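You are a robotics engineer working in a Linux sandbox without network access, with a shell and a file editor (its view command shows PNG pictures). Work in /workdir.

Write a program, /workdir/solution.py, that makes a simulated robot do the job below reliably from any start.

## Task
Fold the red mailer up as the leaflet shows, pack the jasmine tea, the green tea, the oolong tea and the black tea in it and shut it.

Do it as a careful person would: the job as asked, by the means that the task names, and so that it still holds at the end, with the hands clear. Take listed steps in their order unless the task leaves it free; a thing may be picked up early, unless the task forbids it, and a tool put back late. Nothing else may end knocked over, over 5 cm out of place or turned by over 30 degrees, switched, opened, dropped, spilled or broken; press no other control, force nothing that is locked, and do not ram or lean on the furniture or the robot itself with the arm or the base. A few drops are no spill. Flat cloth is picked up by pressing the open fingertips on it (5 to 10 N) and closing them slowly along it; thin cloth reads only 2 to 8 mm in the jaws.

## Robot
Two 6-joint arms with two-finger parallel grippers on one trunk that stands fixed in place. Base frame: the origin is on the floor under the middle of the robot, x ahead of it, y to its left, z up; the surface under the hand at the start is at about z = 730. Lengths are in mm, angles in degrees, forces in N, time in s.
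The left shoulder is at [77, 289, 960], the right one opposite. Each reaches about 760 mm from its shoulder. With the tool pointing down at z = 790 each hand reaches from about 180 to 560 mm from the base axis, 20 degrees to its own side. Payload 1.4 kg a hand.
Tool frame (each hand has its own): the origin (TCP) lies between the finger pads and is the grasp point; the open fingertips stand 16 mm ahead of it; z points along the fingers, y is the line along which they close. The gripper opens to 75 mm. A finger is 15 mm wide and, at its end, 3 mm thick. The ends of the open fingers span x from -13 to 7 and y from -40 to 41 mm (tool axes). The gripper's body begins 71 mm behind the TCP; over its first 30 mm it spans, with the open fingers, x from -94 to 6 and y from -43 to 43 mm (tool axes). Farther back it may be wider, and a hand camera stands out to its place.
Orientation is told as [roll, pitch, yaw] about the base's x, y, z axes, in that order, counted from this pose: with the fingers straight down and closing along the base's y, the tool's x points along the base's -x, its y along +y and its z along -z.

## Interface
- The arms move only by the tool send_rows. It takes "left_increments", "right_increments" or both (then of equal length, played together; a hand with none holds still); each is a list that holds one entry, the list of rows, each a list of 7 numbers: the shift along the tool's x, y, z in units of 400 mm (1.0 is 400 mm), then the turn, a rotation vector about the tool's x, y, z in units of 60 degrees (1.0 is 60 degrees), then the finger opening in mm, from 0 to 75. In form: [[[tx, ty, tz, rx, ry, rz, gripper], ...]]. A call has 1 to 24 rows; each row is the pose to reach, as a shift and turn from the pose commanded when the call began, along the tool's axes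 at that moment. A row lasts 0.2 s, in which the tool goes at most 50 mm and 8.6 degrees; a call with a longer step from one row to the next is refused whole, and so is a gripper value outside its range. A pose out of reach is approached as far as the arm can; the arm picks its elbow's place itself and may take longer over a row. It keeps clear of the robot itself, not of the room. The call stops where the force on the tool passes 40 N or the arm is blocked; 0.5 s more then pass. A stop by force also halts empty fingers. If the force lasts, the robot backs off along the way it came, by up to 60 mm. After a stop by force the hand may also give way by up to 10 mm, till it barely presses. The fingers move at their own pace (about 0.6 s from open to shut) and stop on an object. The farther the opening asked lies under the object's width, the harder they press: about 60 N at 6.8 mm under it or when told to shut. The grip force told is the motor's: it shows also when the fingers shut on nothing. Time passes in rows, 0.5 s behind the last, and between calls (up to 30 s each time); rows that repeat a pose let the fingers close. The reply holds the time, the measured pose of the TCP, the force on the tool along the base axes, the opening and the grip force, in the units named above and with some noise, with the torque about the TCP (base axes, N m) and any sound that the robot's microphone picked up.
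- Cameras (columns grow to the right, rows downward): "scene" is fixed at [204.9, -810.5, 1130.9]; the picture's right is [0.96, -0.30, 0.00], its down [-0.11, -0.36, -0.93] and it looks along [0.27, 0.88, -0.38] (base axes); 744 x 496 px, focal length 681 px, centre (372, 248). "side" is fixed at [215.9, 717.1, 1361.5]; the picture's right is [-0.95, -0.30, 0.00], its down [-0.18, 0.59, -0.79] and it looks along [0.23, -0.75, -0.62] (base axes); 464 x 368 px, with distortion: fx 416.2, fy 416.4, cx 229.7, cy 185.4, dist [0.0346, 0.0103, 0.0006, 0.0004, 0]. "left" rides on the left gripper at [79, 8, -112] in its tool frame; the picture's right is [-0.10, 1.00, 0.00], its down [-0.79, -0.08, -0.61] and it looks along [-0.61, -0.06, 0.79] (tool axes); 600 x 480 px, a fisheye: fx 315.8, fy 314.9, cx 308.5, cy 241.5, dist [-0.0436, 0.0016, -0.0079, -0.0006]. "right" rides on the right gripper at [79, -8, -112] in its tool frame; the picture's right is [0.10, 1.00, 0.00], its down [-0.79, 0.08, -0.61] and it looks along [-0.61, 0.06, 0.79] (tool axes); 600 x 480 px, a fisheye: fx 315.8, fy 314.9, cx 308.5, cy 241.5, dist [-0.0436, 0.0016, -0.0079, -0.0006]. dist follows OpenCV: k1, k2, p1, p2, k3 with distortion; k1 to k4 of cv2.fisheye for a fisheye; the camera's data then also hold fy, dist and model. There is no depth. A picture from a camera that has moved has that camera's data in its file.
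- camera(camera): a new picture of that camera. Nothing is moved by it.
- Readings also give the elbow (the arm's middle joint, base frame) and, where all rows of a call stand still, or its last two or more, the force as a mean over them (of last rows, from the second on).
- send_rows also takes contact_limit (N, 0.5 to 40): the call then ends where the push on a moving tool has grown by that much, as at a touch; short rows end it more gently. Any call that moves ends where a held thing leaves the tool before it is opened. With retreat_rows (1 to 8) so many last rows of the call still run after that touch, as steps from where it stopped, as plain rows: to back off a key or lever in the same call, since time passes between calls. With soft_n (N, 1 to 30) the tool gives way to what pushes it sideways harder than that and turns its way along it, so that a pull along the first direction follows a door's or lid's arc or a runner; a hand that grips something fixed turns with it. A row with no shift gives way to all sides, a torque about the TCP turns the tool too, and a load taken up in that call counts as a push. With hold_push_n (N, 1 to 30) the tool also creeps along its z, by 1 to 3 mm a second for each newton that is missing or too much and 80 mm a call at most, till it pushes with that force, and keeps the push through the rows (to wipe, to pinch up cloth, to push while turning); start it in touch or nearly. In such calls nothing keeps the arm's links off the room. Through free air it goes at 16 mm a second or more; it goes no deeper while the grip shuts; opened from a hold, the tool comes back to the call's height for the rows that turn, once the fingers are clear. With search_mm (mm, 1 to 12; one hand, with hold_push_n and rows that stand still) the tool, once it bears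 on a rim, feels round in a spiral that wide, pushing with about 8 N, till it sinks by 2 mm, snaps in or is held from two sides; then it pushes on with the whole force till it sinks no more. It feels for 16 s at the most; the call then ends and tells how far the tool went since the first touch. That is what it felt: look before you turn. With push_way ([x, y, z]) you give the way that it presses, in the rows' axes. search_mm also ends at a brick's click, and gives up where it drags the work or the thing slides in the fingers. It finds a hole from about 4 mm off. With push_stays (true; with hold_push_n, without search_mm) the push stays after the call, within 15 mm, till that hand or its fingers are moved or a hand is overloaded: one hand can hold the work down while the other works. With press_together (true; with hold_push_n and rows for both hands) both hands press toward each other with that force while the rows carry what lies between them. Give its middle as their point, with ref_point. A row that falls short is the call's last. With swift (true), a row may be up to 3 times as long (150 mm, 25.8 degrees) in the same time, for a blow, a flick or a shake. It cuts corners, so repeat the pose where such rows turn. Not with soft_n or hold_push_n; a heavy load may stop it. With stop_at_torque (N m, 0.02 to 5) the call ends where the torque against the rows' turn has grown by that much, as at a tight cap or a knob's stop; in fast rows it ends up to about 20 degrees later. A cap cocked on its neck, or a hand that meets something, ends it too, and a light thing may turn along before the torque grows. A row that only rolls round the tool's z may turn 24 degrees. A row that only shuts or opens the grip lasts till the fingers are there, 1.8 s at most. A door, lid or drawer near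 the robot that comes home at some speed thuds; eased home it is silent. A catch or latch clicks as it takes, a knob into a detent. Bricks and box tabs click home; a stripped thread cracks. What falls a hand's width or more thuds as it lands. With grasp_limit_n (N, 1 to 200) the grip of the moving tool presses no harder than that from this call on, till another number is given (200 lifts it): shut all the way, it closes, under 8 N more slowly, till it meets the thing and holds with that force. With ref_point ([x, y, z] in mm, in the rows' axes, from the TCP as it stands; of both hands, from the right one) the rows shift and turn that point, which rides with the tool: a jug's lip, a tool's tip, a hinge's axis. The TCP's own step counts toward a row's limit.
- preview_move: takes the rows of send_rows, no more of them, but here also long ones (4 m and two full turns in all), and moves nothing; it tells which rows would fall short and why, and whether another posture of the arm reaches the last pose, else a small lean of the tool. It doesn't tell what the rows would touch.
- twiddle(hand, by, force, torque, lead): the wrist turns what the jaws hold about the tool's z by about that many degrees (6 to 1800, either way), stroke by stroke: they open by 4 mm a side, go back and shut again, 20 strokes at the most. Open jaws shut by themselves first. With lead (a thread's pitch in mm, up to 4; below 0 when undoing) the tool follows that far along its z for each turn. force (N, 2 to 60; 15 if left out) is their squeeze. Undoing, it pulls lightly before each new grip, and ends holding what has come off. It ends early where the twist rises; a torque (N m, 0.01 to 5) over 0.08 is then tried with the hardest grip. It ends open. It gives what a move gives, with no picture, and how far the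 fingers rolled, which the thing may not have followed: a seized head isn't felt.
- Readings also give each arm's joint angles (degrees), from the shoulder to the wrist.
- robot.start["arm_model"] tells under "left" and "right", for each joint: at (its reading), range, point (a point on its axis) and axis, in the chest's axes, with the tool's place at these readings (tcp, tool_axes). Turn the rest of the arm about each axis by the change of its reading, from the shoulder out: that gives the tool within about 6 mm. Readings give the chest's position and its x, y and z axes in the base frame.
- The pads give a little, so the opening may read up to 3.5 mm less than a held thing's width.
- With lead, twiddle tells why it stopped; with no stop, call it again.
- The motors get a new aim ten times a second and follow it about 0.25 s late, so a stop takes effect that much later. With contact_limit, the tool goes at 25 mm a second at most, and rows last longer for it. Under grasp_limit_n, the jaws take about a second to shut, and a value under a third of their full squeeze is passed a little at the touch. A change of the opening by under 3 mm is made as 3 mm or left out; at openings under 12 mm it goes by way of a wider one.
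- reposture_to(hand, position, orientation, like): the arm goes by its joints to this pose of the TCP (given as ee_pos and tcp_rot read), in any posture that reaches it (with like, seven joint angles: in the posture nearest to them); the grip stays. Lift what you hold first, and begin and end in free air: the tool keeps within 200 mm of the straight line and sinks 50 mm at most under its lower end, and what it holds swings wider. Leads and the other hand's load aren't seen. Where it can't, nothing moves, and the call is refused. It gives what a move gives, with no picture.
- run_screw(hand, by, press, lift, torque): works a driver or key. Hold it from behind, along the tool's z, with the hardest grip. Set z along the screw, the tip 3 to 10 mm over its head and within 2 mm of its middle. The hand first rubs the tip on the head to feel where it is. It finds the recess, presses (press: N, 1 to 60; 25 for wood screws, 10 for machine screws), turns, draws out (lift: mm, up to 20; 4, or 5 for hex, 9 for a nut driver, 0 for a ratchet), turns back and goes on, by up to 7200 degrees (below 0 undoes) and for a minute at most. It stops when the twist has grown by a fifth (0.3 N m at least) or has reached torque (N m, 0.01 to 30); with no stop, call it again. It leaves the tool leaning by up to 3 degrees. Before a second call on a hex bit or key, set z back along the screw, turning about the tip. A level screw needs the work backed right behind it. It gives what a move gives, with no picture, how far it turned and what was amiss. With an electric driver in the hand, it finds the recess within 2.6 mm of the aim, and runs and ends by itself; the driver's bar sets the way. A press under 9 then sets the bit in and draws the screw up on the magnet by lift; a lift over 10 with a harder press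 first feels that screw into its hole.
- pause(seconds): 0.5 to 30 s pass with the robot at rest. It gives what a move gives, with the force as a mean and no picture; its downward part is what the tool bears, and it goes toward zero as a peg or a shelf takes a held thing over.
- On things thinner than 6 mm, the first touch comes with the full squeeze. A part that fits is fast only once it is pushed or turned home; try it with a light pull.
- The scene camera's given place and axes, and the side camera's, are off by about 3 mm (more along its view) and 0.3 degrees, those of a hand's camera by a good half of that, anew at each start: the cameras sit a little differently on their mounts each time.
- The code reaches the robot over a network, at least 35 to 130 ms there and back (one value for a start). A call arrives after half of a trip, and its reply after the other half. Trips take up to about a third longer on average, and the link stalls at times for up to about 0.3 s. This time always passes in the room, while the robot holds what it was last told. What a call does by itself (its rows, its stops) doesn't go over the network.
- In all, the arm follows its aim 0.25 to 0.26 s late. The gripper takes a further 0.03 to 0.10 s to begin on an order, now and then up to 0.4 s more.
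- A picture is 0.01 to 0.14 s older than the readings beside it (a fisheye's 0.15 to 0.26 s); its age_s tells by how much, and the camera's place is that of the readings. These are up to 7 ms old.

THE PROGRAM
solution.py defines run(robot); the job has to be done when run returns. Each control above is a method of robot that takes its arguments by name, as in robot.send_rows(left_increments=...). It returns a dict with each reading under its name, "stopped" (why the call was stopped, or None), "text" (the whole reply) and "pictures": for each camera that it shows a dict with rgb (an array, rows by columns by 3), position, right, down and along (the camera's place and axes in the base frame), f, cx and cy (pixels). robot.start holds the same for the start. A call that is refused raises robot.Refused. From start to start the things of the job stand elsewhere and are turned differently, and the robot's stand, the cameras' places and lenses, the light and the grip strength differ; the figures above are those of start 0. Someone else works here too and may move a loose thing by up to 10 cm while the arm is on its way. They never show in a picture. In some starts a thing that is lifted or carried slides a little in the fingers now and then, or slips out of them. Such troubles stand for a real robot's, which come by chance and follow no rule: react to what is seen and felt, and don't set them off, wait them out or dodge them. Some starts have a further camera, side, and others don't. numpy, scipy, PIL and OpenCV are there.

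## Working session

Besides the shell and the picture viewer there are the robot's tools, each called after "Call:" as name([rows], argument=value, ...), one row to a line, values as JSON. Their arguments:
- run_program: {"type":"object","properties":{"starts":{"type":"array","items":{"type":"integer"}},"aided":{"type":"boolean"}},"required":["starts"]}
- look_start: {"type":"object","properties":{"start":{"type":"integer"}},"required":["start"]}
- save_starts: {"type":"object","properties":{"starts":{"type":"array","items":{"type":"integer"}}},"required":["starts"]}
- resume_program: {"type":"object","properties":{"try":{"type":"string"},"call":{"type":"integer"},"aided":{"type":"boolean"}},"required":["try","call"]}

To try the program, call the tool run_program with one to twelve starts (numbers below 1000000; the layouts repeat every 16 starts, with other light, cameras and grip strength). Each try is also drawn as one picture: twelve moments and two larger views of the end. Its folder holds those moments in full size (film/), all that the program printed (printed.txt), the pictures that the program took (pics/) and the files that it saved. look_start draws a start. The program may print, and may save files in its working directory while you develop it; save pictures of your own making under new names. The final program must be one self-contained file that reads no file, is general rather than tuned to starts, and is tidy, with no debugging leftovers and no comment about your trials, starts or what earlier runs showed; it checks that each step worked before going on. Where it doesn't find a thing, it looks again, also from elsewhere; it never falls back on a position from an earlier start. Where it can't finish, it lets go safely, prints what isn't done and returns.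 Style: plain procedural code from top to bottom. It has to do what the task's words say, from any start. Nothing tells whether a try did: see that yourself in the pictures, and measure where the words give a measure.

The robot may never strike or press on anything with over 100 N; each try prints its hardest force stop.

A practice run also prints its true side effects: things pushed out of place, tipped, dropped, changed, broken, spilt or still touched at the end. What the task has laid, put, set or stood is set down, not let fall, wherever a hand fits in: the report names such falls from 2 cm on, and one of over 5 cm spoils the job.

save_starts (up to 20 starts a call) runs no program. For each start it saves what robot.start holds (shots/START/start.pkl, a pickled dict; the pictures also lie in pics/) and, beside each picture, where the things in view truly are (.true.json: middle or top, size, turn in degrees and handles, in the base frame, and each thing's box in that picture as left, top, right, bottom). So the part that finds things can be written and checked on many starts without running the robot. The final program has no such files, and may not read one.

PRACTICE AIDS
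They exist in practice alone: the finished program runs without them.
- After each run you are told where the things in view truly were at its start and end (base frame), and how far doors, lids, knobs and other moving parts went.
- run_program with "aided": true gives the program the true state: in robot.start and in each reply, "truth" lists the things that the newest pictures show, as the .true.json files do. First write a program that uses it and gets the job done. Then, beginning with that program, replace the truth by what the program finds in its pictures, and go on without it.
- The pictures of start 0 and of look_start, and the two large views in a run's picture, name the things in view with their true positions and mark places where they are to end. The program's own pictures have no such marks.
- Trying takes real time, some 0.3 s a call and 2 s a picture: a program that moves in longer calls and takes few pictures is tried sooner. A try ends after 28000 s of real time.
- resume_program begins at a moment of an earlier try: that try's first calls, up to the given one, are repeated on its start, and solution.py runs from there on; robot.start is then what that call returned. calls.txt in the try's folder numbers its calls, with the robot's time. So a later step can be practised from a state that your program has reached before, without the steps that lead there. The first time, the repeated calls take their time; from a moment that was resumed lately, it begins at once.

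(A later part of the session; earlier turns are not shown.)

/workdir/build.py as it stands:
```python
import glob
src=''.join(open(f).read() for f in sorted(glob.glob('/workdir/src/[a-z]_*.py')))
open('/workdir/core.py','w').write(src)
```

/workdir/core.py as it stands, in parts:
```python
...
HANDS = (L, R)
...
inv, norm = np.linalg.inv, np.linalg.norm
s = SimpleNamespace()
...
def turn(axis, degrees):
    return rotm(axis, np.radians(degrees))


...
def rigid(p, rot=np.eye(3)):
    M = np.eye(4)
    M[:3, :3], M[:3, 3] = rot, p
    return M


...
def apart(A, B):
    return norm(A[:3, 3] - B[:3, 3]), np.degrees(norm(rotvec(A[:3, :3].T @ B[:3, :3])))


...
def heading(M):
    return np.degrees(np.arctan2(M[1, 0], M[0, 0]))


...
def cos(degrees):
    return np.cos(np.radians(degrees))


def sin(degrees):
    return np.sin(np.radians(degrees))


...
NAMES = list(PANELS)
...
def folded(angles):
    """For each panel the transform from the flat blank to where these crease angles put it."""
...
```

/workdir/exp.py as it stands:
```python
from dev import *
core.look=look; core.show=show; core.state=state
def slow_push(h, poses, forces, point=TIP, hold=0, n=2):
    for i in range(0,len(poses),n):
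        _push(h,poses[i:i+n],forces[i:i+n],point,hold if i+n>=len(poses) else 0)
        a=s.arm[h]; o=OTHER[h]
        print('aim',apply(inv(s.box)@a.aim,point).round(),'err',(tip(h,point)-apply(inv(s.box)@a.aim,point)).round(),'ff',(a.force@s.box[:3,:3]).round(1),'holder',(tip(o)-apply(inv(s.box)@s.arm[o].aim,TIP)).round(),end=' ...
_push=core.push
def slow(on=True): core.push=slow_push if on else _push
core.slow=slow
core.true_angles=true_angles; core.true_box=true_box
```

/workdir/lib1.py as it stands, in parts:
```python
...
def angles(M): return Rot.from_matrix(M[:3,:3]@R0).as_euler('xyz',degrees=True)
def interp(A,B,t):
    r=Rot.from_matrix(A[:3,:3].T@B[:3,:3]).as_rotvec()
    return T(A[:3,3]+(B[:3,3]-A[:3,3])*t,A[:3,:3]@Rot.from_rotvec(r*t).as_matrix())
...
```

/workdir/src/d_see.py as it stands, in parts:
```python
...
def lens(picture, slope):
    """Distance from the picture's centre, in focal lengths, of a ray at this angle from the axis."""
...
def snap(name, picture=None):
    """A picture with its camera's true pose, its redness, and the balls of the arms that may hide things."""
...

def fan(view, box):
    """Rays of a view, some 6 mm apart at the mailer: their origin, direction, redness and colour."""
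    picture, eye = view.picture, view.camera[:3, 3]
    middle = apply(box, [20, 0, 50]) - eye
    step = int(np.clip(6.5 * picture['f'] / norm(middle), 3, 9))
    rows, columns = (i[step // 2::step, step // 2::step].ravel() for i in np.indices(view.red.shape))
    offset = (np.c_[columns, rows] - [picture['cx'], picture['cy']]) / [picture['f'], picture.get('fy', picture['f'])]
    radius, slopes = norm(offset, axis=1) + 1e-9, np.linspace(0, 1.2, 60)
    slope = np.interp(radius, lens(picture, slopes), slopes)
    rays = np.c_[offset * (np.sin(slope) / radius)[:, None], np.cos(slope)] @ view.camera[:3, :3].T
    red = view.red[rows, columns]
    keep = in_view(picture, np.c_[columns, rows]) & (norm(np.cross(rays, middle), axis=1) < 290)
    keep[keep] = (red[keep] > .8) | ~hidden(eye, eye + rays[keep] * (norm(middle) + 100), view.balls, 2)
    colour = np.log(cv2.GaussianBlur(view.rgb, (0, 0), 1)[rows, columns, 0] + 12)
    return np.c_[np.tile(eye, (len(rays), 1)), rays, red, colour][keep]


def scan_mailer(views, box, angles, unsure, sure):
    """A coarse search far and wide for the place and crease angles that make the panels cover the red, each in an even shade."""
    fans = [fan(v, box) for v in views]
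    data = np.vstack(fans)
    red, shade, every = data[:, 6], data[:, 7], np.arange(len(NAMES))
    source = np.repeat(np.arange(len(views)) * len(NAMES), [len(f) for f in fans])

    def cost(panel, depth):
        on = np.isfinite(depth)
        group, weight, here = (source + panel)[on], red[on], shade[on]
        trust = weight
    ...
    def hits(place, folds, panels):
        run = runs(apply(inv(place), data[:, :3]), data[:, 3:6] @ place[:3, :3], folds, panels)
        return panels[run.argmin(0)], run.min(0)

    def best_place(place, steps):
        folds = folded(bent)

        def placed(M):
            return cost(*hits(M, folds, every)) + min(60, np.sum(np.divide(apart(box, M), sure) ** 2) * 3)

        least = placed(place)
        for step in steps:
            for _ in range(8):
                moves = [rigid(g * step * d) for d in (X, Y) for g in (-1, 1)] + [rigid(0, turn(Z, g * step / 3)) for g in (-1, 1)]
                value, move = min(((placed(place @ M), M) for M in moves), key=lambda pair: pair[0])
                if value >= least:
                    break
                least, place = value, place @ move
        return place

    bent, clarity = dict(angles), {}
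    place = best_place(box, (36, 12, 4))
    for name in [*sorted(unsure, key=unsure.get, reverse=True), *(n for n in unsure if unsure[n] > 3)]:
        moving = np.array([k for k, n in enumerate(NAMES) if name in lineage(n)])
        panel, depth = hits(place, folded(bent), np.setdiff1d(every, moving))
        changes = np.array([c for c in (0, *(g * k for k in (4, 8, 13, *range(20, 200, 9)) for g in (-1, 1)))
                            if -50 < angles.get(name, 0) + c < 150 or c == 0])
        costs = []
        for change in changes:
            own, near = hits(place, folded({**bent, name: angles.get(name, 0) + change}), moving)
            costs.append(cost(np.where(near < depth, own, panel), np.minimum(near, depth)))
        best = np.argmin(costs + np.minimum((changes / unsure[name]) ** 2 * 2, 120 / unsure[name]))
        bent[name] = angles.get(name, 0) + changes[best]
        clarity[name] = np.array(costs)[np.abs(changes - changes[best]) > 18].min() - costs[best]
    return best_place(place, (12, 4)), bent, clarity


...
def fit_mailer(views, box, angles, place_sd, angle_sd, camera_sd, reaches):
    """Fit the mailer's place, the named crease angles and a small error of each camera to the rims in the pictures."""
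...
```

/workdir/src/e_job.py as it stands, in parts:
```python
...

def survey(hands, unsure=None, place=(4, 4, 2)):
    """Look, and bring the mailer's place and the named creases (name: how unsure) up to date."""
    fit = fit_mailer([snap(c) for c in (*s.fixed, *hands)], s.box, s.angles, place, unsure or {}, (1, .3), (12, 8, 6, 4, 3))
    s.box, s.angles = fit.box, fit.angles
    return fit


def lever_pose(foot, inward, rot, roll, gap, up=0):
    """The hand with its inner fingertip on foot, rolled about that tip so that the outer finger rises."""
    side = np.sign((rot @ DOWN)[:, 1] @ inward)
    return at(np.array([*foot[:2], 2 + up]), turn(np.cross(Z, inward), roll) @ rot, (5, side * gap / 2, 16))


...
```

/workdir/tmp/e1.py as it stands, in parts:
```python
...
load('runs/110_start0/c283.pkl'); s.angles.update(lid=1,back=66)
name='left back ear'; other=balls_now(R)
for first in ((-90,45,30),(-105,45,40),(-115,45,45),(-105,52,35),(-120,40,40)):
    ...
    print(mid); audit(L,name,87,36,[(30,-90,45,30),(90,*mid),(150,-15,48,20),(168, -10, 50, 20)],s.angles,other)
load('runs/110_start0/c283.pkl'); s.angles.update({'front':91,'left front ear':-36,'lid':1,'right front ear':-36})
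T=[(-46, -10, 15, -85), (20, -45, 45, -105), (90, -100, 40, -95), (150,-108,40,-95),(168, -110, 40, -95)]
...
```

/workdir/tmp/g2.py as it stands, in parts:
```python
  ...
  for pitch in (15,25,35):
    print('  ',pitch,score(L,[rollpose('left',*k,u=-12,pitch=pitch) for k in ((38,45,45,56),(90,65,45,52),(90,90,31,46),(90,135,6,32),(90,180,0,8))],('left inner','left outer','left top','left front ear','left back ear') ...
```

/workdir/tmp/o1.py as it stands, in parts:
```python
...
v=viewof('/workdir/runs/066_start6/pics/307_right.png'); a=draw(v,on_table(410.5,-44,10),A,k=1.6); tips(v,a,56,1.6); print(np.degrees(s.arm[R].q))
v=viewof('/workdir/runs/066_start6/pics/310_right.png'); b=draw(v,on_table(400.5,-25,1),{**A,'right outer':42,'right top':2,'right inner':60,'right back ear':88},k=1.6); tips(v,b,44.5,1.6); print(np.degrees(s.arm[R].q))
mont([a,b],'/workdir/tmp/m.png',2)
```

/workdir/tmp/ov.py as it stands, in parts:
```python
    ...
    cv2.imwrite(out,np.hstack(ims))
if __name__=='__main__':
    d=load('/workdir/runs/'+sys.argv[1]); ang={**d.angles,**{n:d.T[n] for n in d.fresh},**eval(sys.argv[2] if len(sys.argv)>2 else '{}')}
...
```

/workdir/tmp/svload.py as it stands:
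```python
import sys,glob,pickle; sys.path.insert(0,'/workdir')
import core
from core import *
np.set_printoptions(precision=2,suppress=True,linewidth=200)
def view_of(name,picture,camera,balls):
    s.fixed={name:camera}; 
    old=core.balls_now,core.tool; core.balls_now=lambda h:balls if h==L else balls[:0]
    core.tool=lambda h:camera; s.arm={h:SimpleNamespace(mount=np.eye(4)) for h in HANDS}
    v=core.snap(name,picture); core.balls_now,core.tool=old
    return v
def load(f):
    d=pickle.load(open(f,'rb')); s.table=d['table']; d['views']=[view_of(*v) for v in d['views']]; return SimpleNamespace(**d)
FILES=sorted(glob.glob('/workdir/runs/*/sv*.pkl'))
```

View /workdir/tmp/m.png

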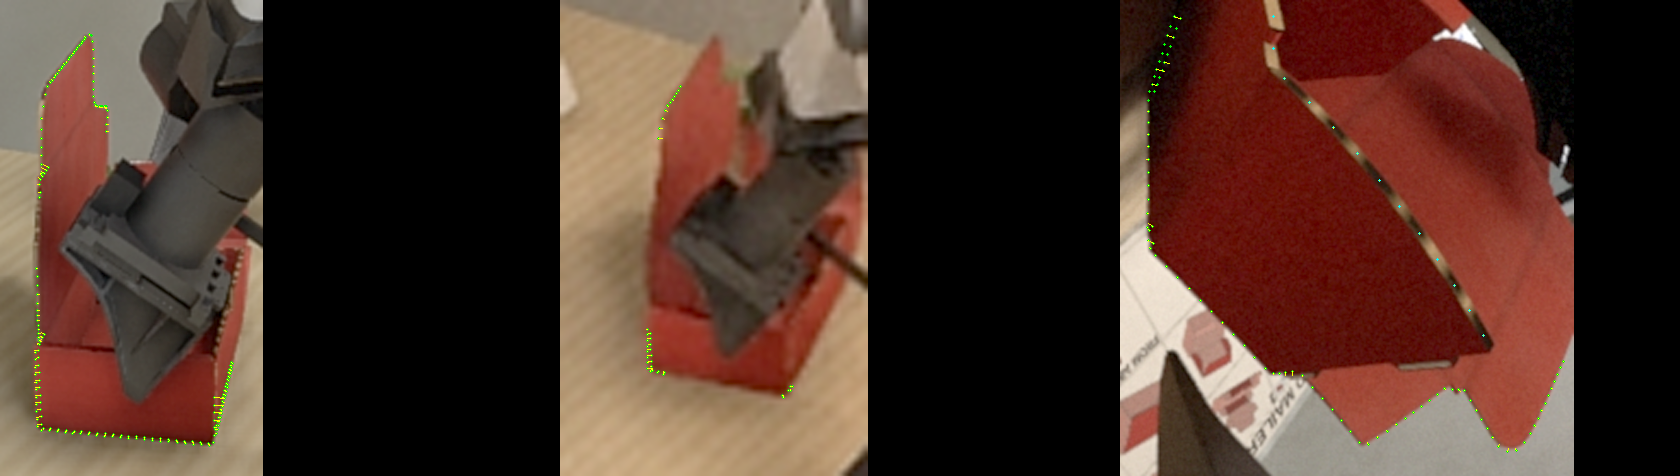

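```bash
cd /workdir && python - <<'E'
p='src/d_see.py'; t=open(p).read()
t=t.replace("def fan(view, box):","def fan(view, box, radius):").replace("radius, slopes = norm(offset, axis=1) + 1e-9","off, slopes = norm(offset, axis=1) + 1e-9").replace("np.interp(radius, lens(","np.interp(off, lens(").replace("(np.sin(slope) / radius)","(np.sin(slope) / off)").replace("axis=1) < 290)\n    keep[keep]","axis=1) < radius)\n    keep[keep]")
t=t.replace("def scan_mailer(views, box, angles, unsure, sure):","def scan_mailer(views, box, angles, unsure, span):").replace("fans = [fan(v, box) for v in views]","fans = [fan(v, box, 290 + span) for v in views]")
old=t[t.index("    def best_place(place, steps):"):t.index("    for name in [*sorted(unsure")]
new='''    def best_place(starts, steps):
        folds = folded(bent)

        def placed(M):
            return cost(*hits(M, folds, every)) + min(60, np.sum(np.divide(apart(box, M), (5, 2)) ** 2) * 3), M

        least, place = min(map(placed, starts), key=lambda pair: pair[0])
        for step in steps:
            moves = [rigid(g * step * d) for d in (X, Y) for g in (-1, 1)] + [rigid(0, turn(Z, g * step / 3)) for g in (-1, 1)]
            for _ in range(8):
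                value, M = min((placed(place @ move) for move in moves), key=lambda pair: pair[0])
                if value >= least:
                    break
                least, place = value, M
        return place

    bent, clarity, shifts = dict(angles), {}, np.arange(-span, span + 1, 40)
    place = best_place([box @ rigid([x, y, 0], turn(Z, yaw)) for x in shifts for y in shifts for yaw in shifts[::3] / 5], (24, 12, 4))
'''
t=t.replace(old,new).replace("return best_place(place, (12, 4)), bent, clarity","return best_place([place], (12, 4)), bent, clarity")
t=t.replace('''        changes = np.array([c for c in (0, *(g * k for k in (4, 8, 13, *range(20, 200, 9)) for g in (-1, 1)))
                            if -50 < angles.get(name, 0) + c < 150 or c == 0])''','''        sizes = (4, 8, 13, *range(20, 200, 9)) if unsure[name] > 3 else range(14, 200, 12)
        changes = np.array([0] + [g * k for k in sizes for g in (-1, 1) if -50 < angles.get(name, 0) + g * k < 150])''')
open(p,'w').write(t)
p='src/e_job.py'; t=open(p).read()
old=t[t.index("def survey("):t.index("def lever_pose")]
new='''def estimate(views, box, angles, unsure, loose):
    """The mailer's place and creases that fit the views: sought near box and, if that fits badly, far and wide."""
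    fits = []
    for span in (0, 120):
        place, bent, clarity = scan_mailer(views, box, angles, {n: unsure.get(n, 3) for n in loose}, span)
        fine = {n: min(unsure.get(n, 5), 5) for n in loose if n in unsure or bent[n] != angles.get(n, 0)}
        fits.append(fit_mailer(views, place, bent, (4, 4, 2), fine, (1, .3), (8, 6, 4, 3)))
        fits[-1].clarity = clarity
        if fits[-1].quality > .72:
            break
    return max(fits, key=lambda fit: fit.quality - .05 * (fit is not fits[0]))


def survey(hands, unsure=None):
    """Look, and bring the mailer's place and its creases up to date; unsure tells by how much a crease may be off."""
    fast = {f'{h} {n}' for h in s.latched for n in ('outer', 'inner', 'front ear', 'back ear')} | {'left top', 'right top'}
    loose = [n for n in NAMES[1:] if n not in fast and (len(s.latched) < 2 or n not in ('front', 'back'))]
    fit = estimate([snap(c) for c in (*s.fixed, *hands)], s.box, s.angles, unsure or {}, loose)
    fit.moved = max(np.divide(apart(s.box, fit.box), (12, 5))) > 1
    s.box, s.angles = fit.box, fit.angles
    return fit


'''
t=t.replace(old,new); open(p,'w').write(t)
E
python build.py; cat > tmp/scant.py <<'E'
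from svload import *
import time
ab=lambda n:''.join(w[0] for w in n.split()) if ' ' in n else n
def loose(d):
    lat=[h for h in HANDS if d.angles.get(h+' outer',0)>85]
    fast={f'{h} {n}' for h in lat for n in ('outer','inner','front ear','back ear')}|{'left top','right top'}
    return [n for n in NAMES[1:] if n not in fast and (len(lat)<2 or n not in('front','back'))]
if __name__=='__main__':
  rng=np.random.default_rng(int(sys.argv[1])); mode=sys.argv[3]
  for f in FILES[int(sys.argv[1])::int(sys.argv[2])]:
    d=load(f); t=time.time(); lo=loose(d); box=d.box
    if mode=='m': a=rng.uniform(0,7); box=box@rigid(rng.uniform(50,100)*np.array([np.cos(a),np.sin(a),0]),turn(Z,rng.uniform(-25,25)))
    fit=estimate(d.views,box,d.angles,d.sd,lo); t=time.time()-t
    D=inv(d.tbox)@fit.box
    bad=' '.join('%s %.0f>%.0f/%.0f%s(%.0f)'%(ab(n),d.angles.get(n,0),fit.angles[n],d.T.get(n,np.nan),'' if n in d.fresh else '?',fit.clarity[n]) for n in lo if (n in d.fresh and abs(fit.angles[n]-d.T.get(n,0))>7) or abs(d.angles.get(n,0)-fit.angles[n])>12)
    if bad or norm(D[:2,3])>9 or abs(heading(D))>2 or fit.quality<.75: print(f[14:-4].replace('_start','_'),'%.1fs q%.2f'%(t,fit.quality),D[:2,3].round(),'%.0f'%heading(D),bad)
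E
cd tmp; export OMP_NUM_THREADS=1; (python scant.py 0 1 n > o1.txt &  python scant.py 1 3 m > o2.txt; wait); cat o1.txt; echo; cat o2.txt
```

```text
086_6/sv220 4.4s q0.33 [ 34. -91.] 3 front 73>68/52(-5) lo 0>30/0(15) li 58>3/57(45) ro 0>-27/1(17) ri 59>59/75(6)
086_6/sv230 0.9s q0.91 [ 5. -1.] 1 front 88>41/42(33) lfe -25>0/-0(27) rfe -25>4/1(4)
086_6/sv236 0.8s q0.90 [ 4. -1.] -0 front 86>41/42(100) lfe -24>-1/-0?(46) rfe -25>-25/1(-20)
086_6/sv245 0.8s q0.92 [4. 0.] -0 front 74>34/34?(26) rfe -25>-25/1(-30)
087_6/sv220 0.8s q0.76 [6. 2.] 1 front 73>79/72(26)
087_6/sv230 0.7s q0.95 [ 5. -0.] 1 lfe -25>-37/-37(19)
087_6/sv255 0.8s q0.89 [ 5. -1.] 0 lbe 89>97/84(-3)
087_6/sv284 0.6s q0.90 [2. 3.] -0 back 50>66/51?(308)
094_6/sv350 3.9s q0.69 [ 6. -4.] 1 
094_6/sv368 0.9s q0.94 [4. 2.] 0 front 82>82/90(-3)
094_6/sv376 0.8s q0.79 [6. 2.] -0 front 82>82/90(-9)
094_6/sv391 0.8s q0.89 [3. 2.] 0 front 82>79/90(15)
095_6/sv368 1.0s q0.95 [4. 1.] -0 front 82>82/90(-2)
095_6/sv376 0.7s q0.81 [6. 0.] -0 front 82>82/90(-8)
095_6/sv420 0.5s q0.73 [5. 0.] 0 
096_6/sv526 0.5s q0.85 [4. 0.] 0 lw 94>107/91(2)
096_6/sv535 0.6s q0.92 [4. 1.] 1 tuck 81>31/31(79)
096_6/sv553 0.5s q0.75 [3. 1.] -0 tuck 95>30/31?(21) rw 94>90/66(-4)
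097_6/sv527 0.4s q0.86 [4. 0.] 0 lw 94>107/91(4)
097_6/sv546 0.6s q0.94 [3. 1.] 1 tuck 81>33/32(80)
098_6/sv567 0.5s q0.90 [2. 1.] 1 tuck 86>149/86?(19)
102_0/sv267 1.4s q0.94 [-1. -1.] -0 rfe -25>-25/-36(7)
102_0/sv283 1.4s q0.92 [ 0. -2.] -0 rfe -25>-25/-36(-4)
102_0/sv302 1.1s q0.87 [-1. -3.] -0 back 52>108/135?(407) lbe 89>6/6(4) lw 10>10/20(21) rfe -25>-25/-35(-6)
102_0/sv307 0.9s q0.89 [-1. -3.] -0 back 54>70/135?(469) lbe 93>6/7(23) rfe -25>-25/-35(-0)
102_0/sv321 1.2s q0.79 [2. 0.] -0 back 54>69/71(900) lbe 93>93/7(-23)
102_0/sv335 1.0s q0.78 [ 1. -0.] -1 lbe 93>93/8(-5)
102_0/sv352 1.2s q0.82 [ 0. -2.] -0 lbe 93>93/8(-25)
102_0/sv365 1.6s q0.91 [2. 0.] 0 lbe 93>93/8(-20)
102_0/sv381 1.3s q0.76 [-11.  -1.] 1 lbe 93>93/9(-4) lo 38>8/1(141) li 52>56/64(83)
102_0/sv424 6.2s q0.47 [-1.  3.] -1 lw 10>108/14(5)
102_10/sv188 1.2s q0.95 [10.  2.] 1 
102_10/sv247 0.9s q0.92 [5. 1.] 0 lfe -25>-37/-38(36) rfe -25>-37/-38(24)
102_10/sv323 0.8s q0.91 [4. 6.] 0 back 50>64/71?(623)
102_9/sv237 4.2s q0.71 [ 5. -3.] -0 
102_9/sv247 0.7s q0.96 [ 1. -4.] -0 rfe -25>-38/-37(10)
102_9/sv253 0.9s q0.95 [ 1. -4.] 0 rfe -25>-25/-37(15)
102_9/sv269 0.7s q0.94 [ 1. -3.] -1 rfe -25>-25/-37(9)
102_9/sv288 0.6s q0.94 [-0. -2.] -0 rfe -25>-25/-37(8)
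102_9/sv295 0.9s q0.91 [ 1. -3.] -1 rfe -25>-25/-34(9)
102_9/sv405 0.7s q0.79 [ 3. -9.] -0 
110_0/sv267 1.4s q0.94 [-1. -2.] -1 rfe -25>-25/-36(6)
110_0/sv283 0.9s q0.92 [-1. -1.] -1 rfe -25>-25/-36(-3)
110_0/sv314 0.8s q0.95 [-0. -2.] -0 rfe -25>-25/-36(-4)
111_0/sv315 1.0s q0.86 [-0. -3.] -0 back 52>108/135?(410) lbe 89>6/6(7) lw 10>10/20(33) rfe -25>-25/-35(-10)

086_6/sv230 1.3s q0.91 [ 5. -0.] 1 front 88>41/42(77) lfe -25>0/-0(47) rfe -25>-5/1(-2)
087_6/sv230 0.9s q0.95 [5. 0.] 1 lfe -25>-37/-37(13)
087_6/sv255 1.0s q0.89 [ 5. -1.] 0 lbe 89>97/84(-4)
087_6/sv284 1.0s q0.90 [3. 3.] -0 back 50>66/51?(433)
094_6/sv368 0.8s q0.94 [4. 2.] 0 front 82>82/90(-2)
095_6/sv391 1.1s q0.90 [4. 2.] 0 front 82>77/90(18)
096_6/sv526 0.7s q0.85 [5. 0.] 0 lw 94>107/91(4)
097_6/sv546 0.9s q0.94 [3. 1.] 1 tuck 81>33/32(102)
102_0/sv283 1.4s q0.92 [ 0. -1.] -0 rfe -25>-25/-36(-4)
102_0/sv321 11.1s q0.75 [0. 0.] -0 front 77>115/83(60) back 54>69/71(905) lbe 93>93/7(-2)
102_0/sv365 1.8s q0.91 [ 2. -0.] 0 lbe 93>93/8(-18)
102_10/sv188 2.1s q0.95 [9. 2.] 1 
102_9/sv269 1.1s q0.94 [ 1. -2.] -1 rfe -25>-25/-37(9)
110_0/sv283 1.2s q0.92 [-2. -1.] -1 rfe -25>-25/-36(-3)
```

```bash
cd /workdir; ls; wc -l src/*.py dev.py exp.py build.py; cat src/a_math.py src/b_model.py
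```

```text
__pycache__
build.py
core.py
dev.py
dry.py
exp.py
geo.py
kin0.py
lib0.py
lib1.py
old
pics
runs
shots
solution.py
src
start0
steps.py
tmp
vis0.py
   92 src/a_math.py
   96 src/b_model.py
  392 src/c_arm.py
  355 src/d_see.py
  230 src/e_job.py
  540 src/f_steps.py
   88 dev.py
   11 exp.py
    3 build.py
 1807 total
import re
from itertools import product
from types import SimpleNamespace

import cv2
import numpy as np
from scipy.optimize import least_squares
from scipy.spatial.transform import Rotation

L, R = 'left', 'right'
HANDS = (L, R)
SIDE = {L: 1, R: -1}
OTHER = {L: R, R: L}
X, Y, Z = np.eye(3)
DOWN = np.diag([-1., 1, -1])
TIP, THROAT = (2, 0, 16), (13, 0, -72)
inv, norm = np.linalg.inv, np.linalg.norm
s = SimpleNamespace()


class Trouble(Exception):
    """A move could not be made as planned."""


# ---------------------------------------------------------------- poses

def rotm(axis, angle):
    K = np.array([[0, -axis[2], axis[1]], [axis[2], 0, -axis[0]], [-axis[1], axis[0], 0]])
    return np.eye(3) + np.sin(angle) * K + (1 - np.cos(angle)) * K @ K


def turn(axis, degrees):
    return rotm(axis, np.radians(degrees))


def rotvec(M):
    v = np.array([M[2, 1] - M[1, 2], M[0, 2] - M[2, 0], M[1, 0] - M[0, 1]]) / 2
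    n = norm(v)
    return v if n < 1e-9 else v / n * np.arctan2(n, (np.trace(M[:3, :3]) - 1) / 2)


def unrotvec(v):
    n = norm(v)
    return rotm(v / n, n) if n > 1e-12 else np.eye(3)


def rigid(p, rot=np.eye(3)):
    M = np.eye(4)
    M[:3, :3], M[:3, 3] = rot, p
    return M


def twist(x):
    return rigid(x[:3], unrotvec(x[3:]))


def square(rot):
    U, _, V = np.linalg.svd(rot)
    return U @ V


def apply(M, points):
    return np.asarray(points, float) @ M[:3, :3].T + M[:3, 3]


def between(A, B, t):
    return rigid(A[:3, 3] + (B[:3, 3] - A[:3, 3]) * t, A[:3, :3] @ unrotvec(rotvec(A[:3, :3].T @ B[:3, :3]) * t))


def apart(A, B):
    return norm(A[:3, 3] - B[:3, 3]), np.degrees(norm(rotvec(A[:3, :3].T @ B[:3, :3])))


def on_table(x, y, heading):
    return rigid([x, y, s.table], turn(Z, heading))


def heading(M):
    return np.degrees(np.arctan2(M[1, 0], M[0, 0]))


def wrap(degrees, period=360):
    return (degrees + period / 2) % period - period / 2


def cos(degrees):
    return np.cos(np.radians(degrees))


def sin(degrees):
    return np.sin(np.radians(degrees))


# ---------------------------------------------------------------- the mailer
# Its frame has the origin under the middle of the floor, x toward the lid and z up.
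# A panel is (parent, point of its crease, direction away from the crease, outline when flat).

def mailer_panels():
    def whole(half):
        return half + [(u, -v) for u, v in half[::-1]]

    panels = {
        'floor': (None, None, None, whole([(-56, 92), (56, 92)])),
        'front': ('floor', (-56, 0), (-1, 0), whole([(-56, 90), (-114.5, 90), (-114.5, 10), (-111.5, 7), (-104.5, 2)])),
        'back': ('floor', (56, 0), (1, 0), whole([(56, 90), (114.7, 90)])),
        'lid': ('back', (114.7, 0), (1, 0), whole([(114.7, 83.3), (224, 83.3)])),
        'tuck': ('lid', (224, 0), (1, 0), whole([(224, 78.5), (258, 78.5), (265, 77), (272, 72.5), (276, 66), (277.5, 58)]))}
    ear = [(59, 89), (112.5, 89), (111, 116), (97, 141.3), (62, 141.3), (59, 138)]
    wing = [(118.5, 82), (120, 93), (125, 103), (135, 114), (148, 123.5), (163, 132.5), (202.5, 132.5), (218.5, 84), (218.5, 82)]
    for side, g in SIDE.items():
        for name, parent, crease, outline in (
                ('front ear', 'front', 89, [(-u, v) for u, v in ear]),
                ('back ear', 'back', 89, ear),
                ('outer', 'floor', 92, [(-57, 92), (57, 92), (57, 150.5), (-57, 150.5)]),
                ('top', side + ' outer', 150.5, [(-55, 150.5), (55, 150.5), (55, 156.3), (-55, 156.3)]),
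                ('inner', side + ' top', 156.3, [(-53.5, 156.3), (53.5, 156.3), (50.7, 213.3), (-50.7, 213.3)]),
                ('wing', 'lid', 82, wing)):
            panels[f'{side} {name}'] = (parent, (0, g * crease), (0, g), [(u, g * v) for u, v in outline])
    return panels


def flat_maps():
    """Maps of the flat blank, a pixel to the mm: which panel lies there, and how far each panel is."""
    label = np.full((900, 900), 255, np.uint8)
    far = []
    for k, panel in enumerate(PANELS.values()):
        mask = np.zeros((900, 900), np.uint8)
        cv2.fillPoly(mask, [np.int32((np.array(panel[3])[:, ::-1] + 450) * 16)], 1, shift=4)
        label[mask > 0] = k
        far.append(cv2.distanceTransform(1 - mask, cv2.DIST_L2, 5))
    return label, np.array(far)


def rim_points():
    """Points round every panel: panel number, place, outward normal, and whether the card is cut there."""
    out = []
    for k, panel in enumerate(PANELS.values()):
        A = np.array(panel[3], float)
        B = np.roll(A, -1, 0)
        sense = np.sign((A[:, 0] * B[:, 1] - A[:, 1] * B[:, 0]).sum())
        for a, b in zip(A, B):
            count = int(norm(b - a) / 5)
            n = np.array([b[1] - a[1], a[0] - b[0]]) * sense / norm(b - a)
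            for t in (np.arange(count) + .5) / max(count, 1):
                p = a + (b - a) * t
                out.append([k, *p, 1, *n, 0, LABEL[tuple(np.int32(p + n * 1.4 + 450.5))] in (255, k)])
    out = np.array(out)
    return out[:, 0].astype(int), out[:, 1:4], out[:, 4:7], out[:, 7] > 0


PANELS = mailer_panels()
NAMES = list(PANELS)
LABEL, FAR = flat_maps()
RIM_PANEL, RIM_POINT, RIM_NORMAL, RIM_CUT = rim_points()
CREASE = dict(front=1.8, tuck=1.7, ear=.52, wing=1.05)  # N mm to the degree
TEA = np.array([46., 70, 20])
# Colours as tint() gives them, counted from the table's: mean and spread.
TABLE_TINT = (0, 0, -.1), (.04, .055, .25)
TEA_TINT = {'jasmine tea': ((-.1, .14, .35), (.05, .07, .25)), 'green tea': ((-.5, -.22, -.2), (.18, .22, .7)),
            'oolong tea': ((-.46, .62, -.4), (.18, .2, .7)), 'black tea': ((.04, -.05, -1.3), (.2, .22, .3))}


def folded(angles):
    """For each panel the transform from the flat blank to where these crease angles put it."""
    out = {}
    for name, (parent, p, d, _) in PANELS.items():
        out[name] = out[parent] if parent else np.eye(4)
        if parent and angles.get(name):
            rot, p = turn([d[1], -d[0], 0], angles[name]), np.array([*p, 1.])
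            out[name] = out[parent] @ rigid(p - rot @ p, rot)
    return np.array(list(out.values()))


def lineage(name):
    """A panel and those between it and the floor."""
    return [name, *lineage(PANELS[name][0])] if name else []


def carried(name, angles):
    return folded(angles)[NAMES.index(name)]


def card_distance(points, folds):
    """Distance from each point (mailer frame) to each panel."""
    q = (points[None] - folds[:, None, :3, 3]) @ folds[:, :3, :3]
    i = np.clip(q[..., :2] + 450.5, 0, 899).astype(int)
    return np.hypot(FAR[np.arange(len(folds))[:, None], i[..., 0], i[..., 1]], q[..., 2] - 1) - 1
```

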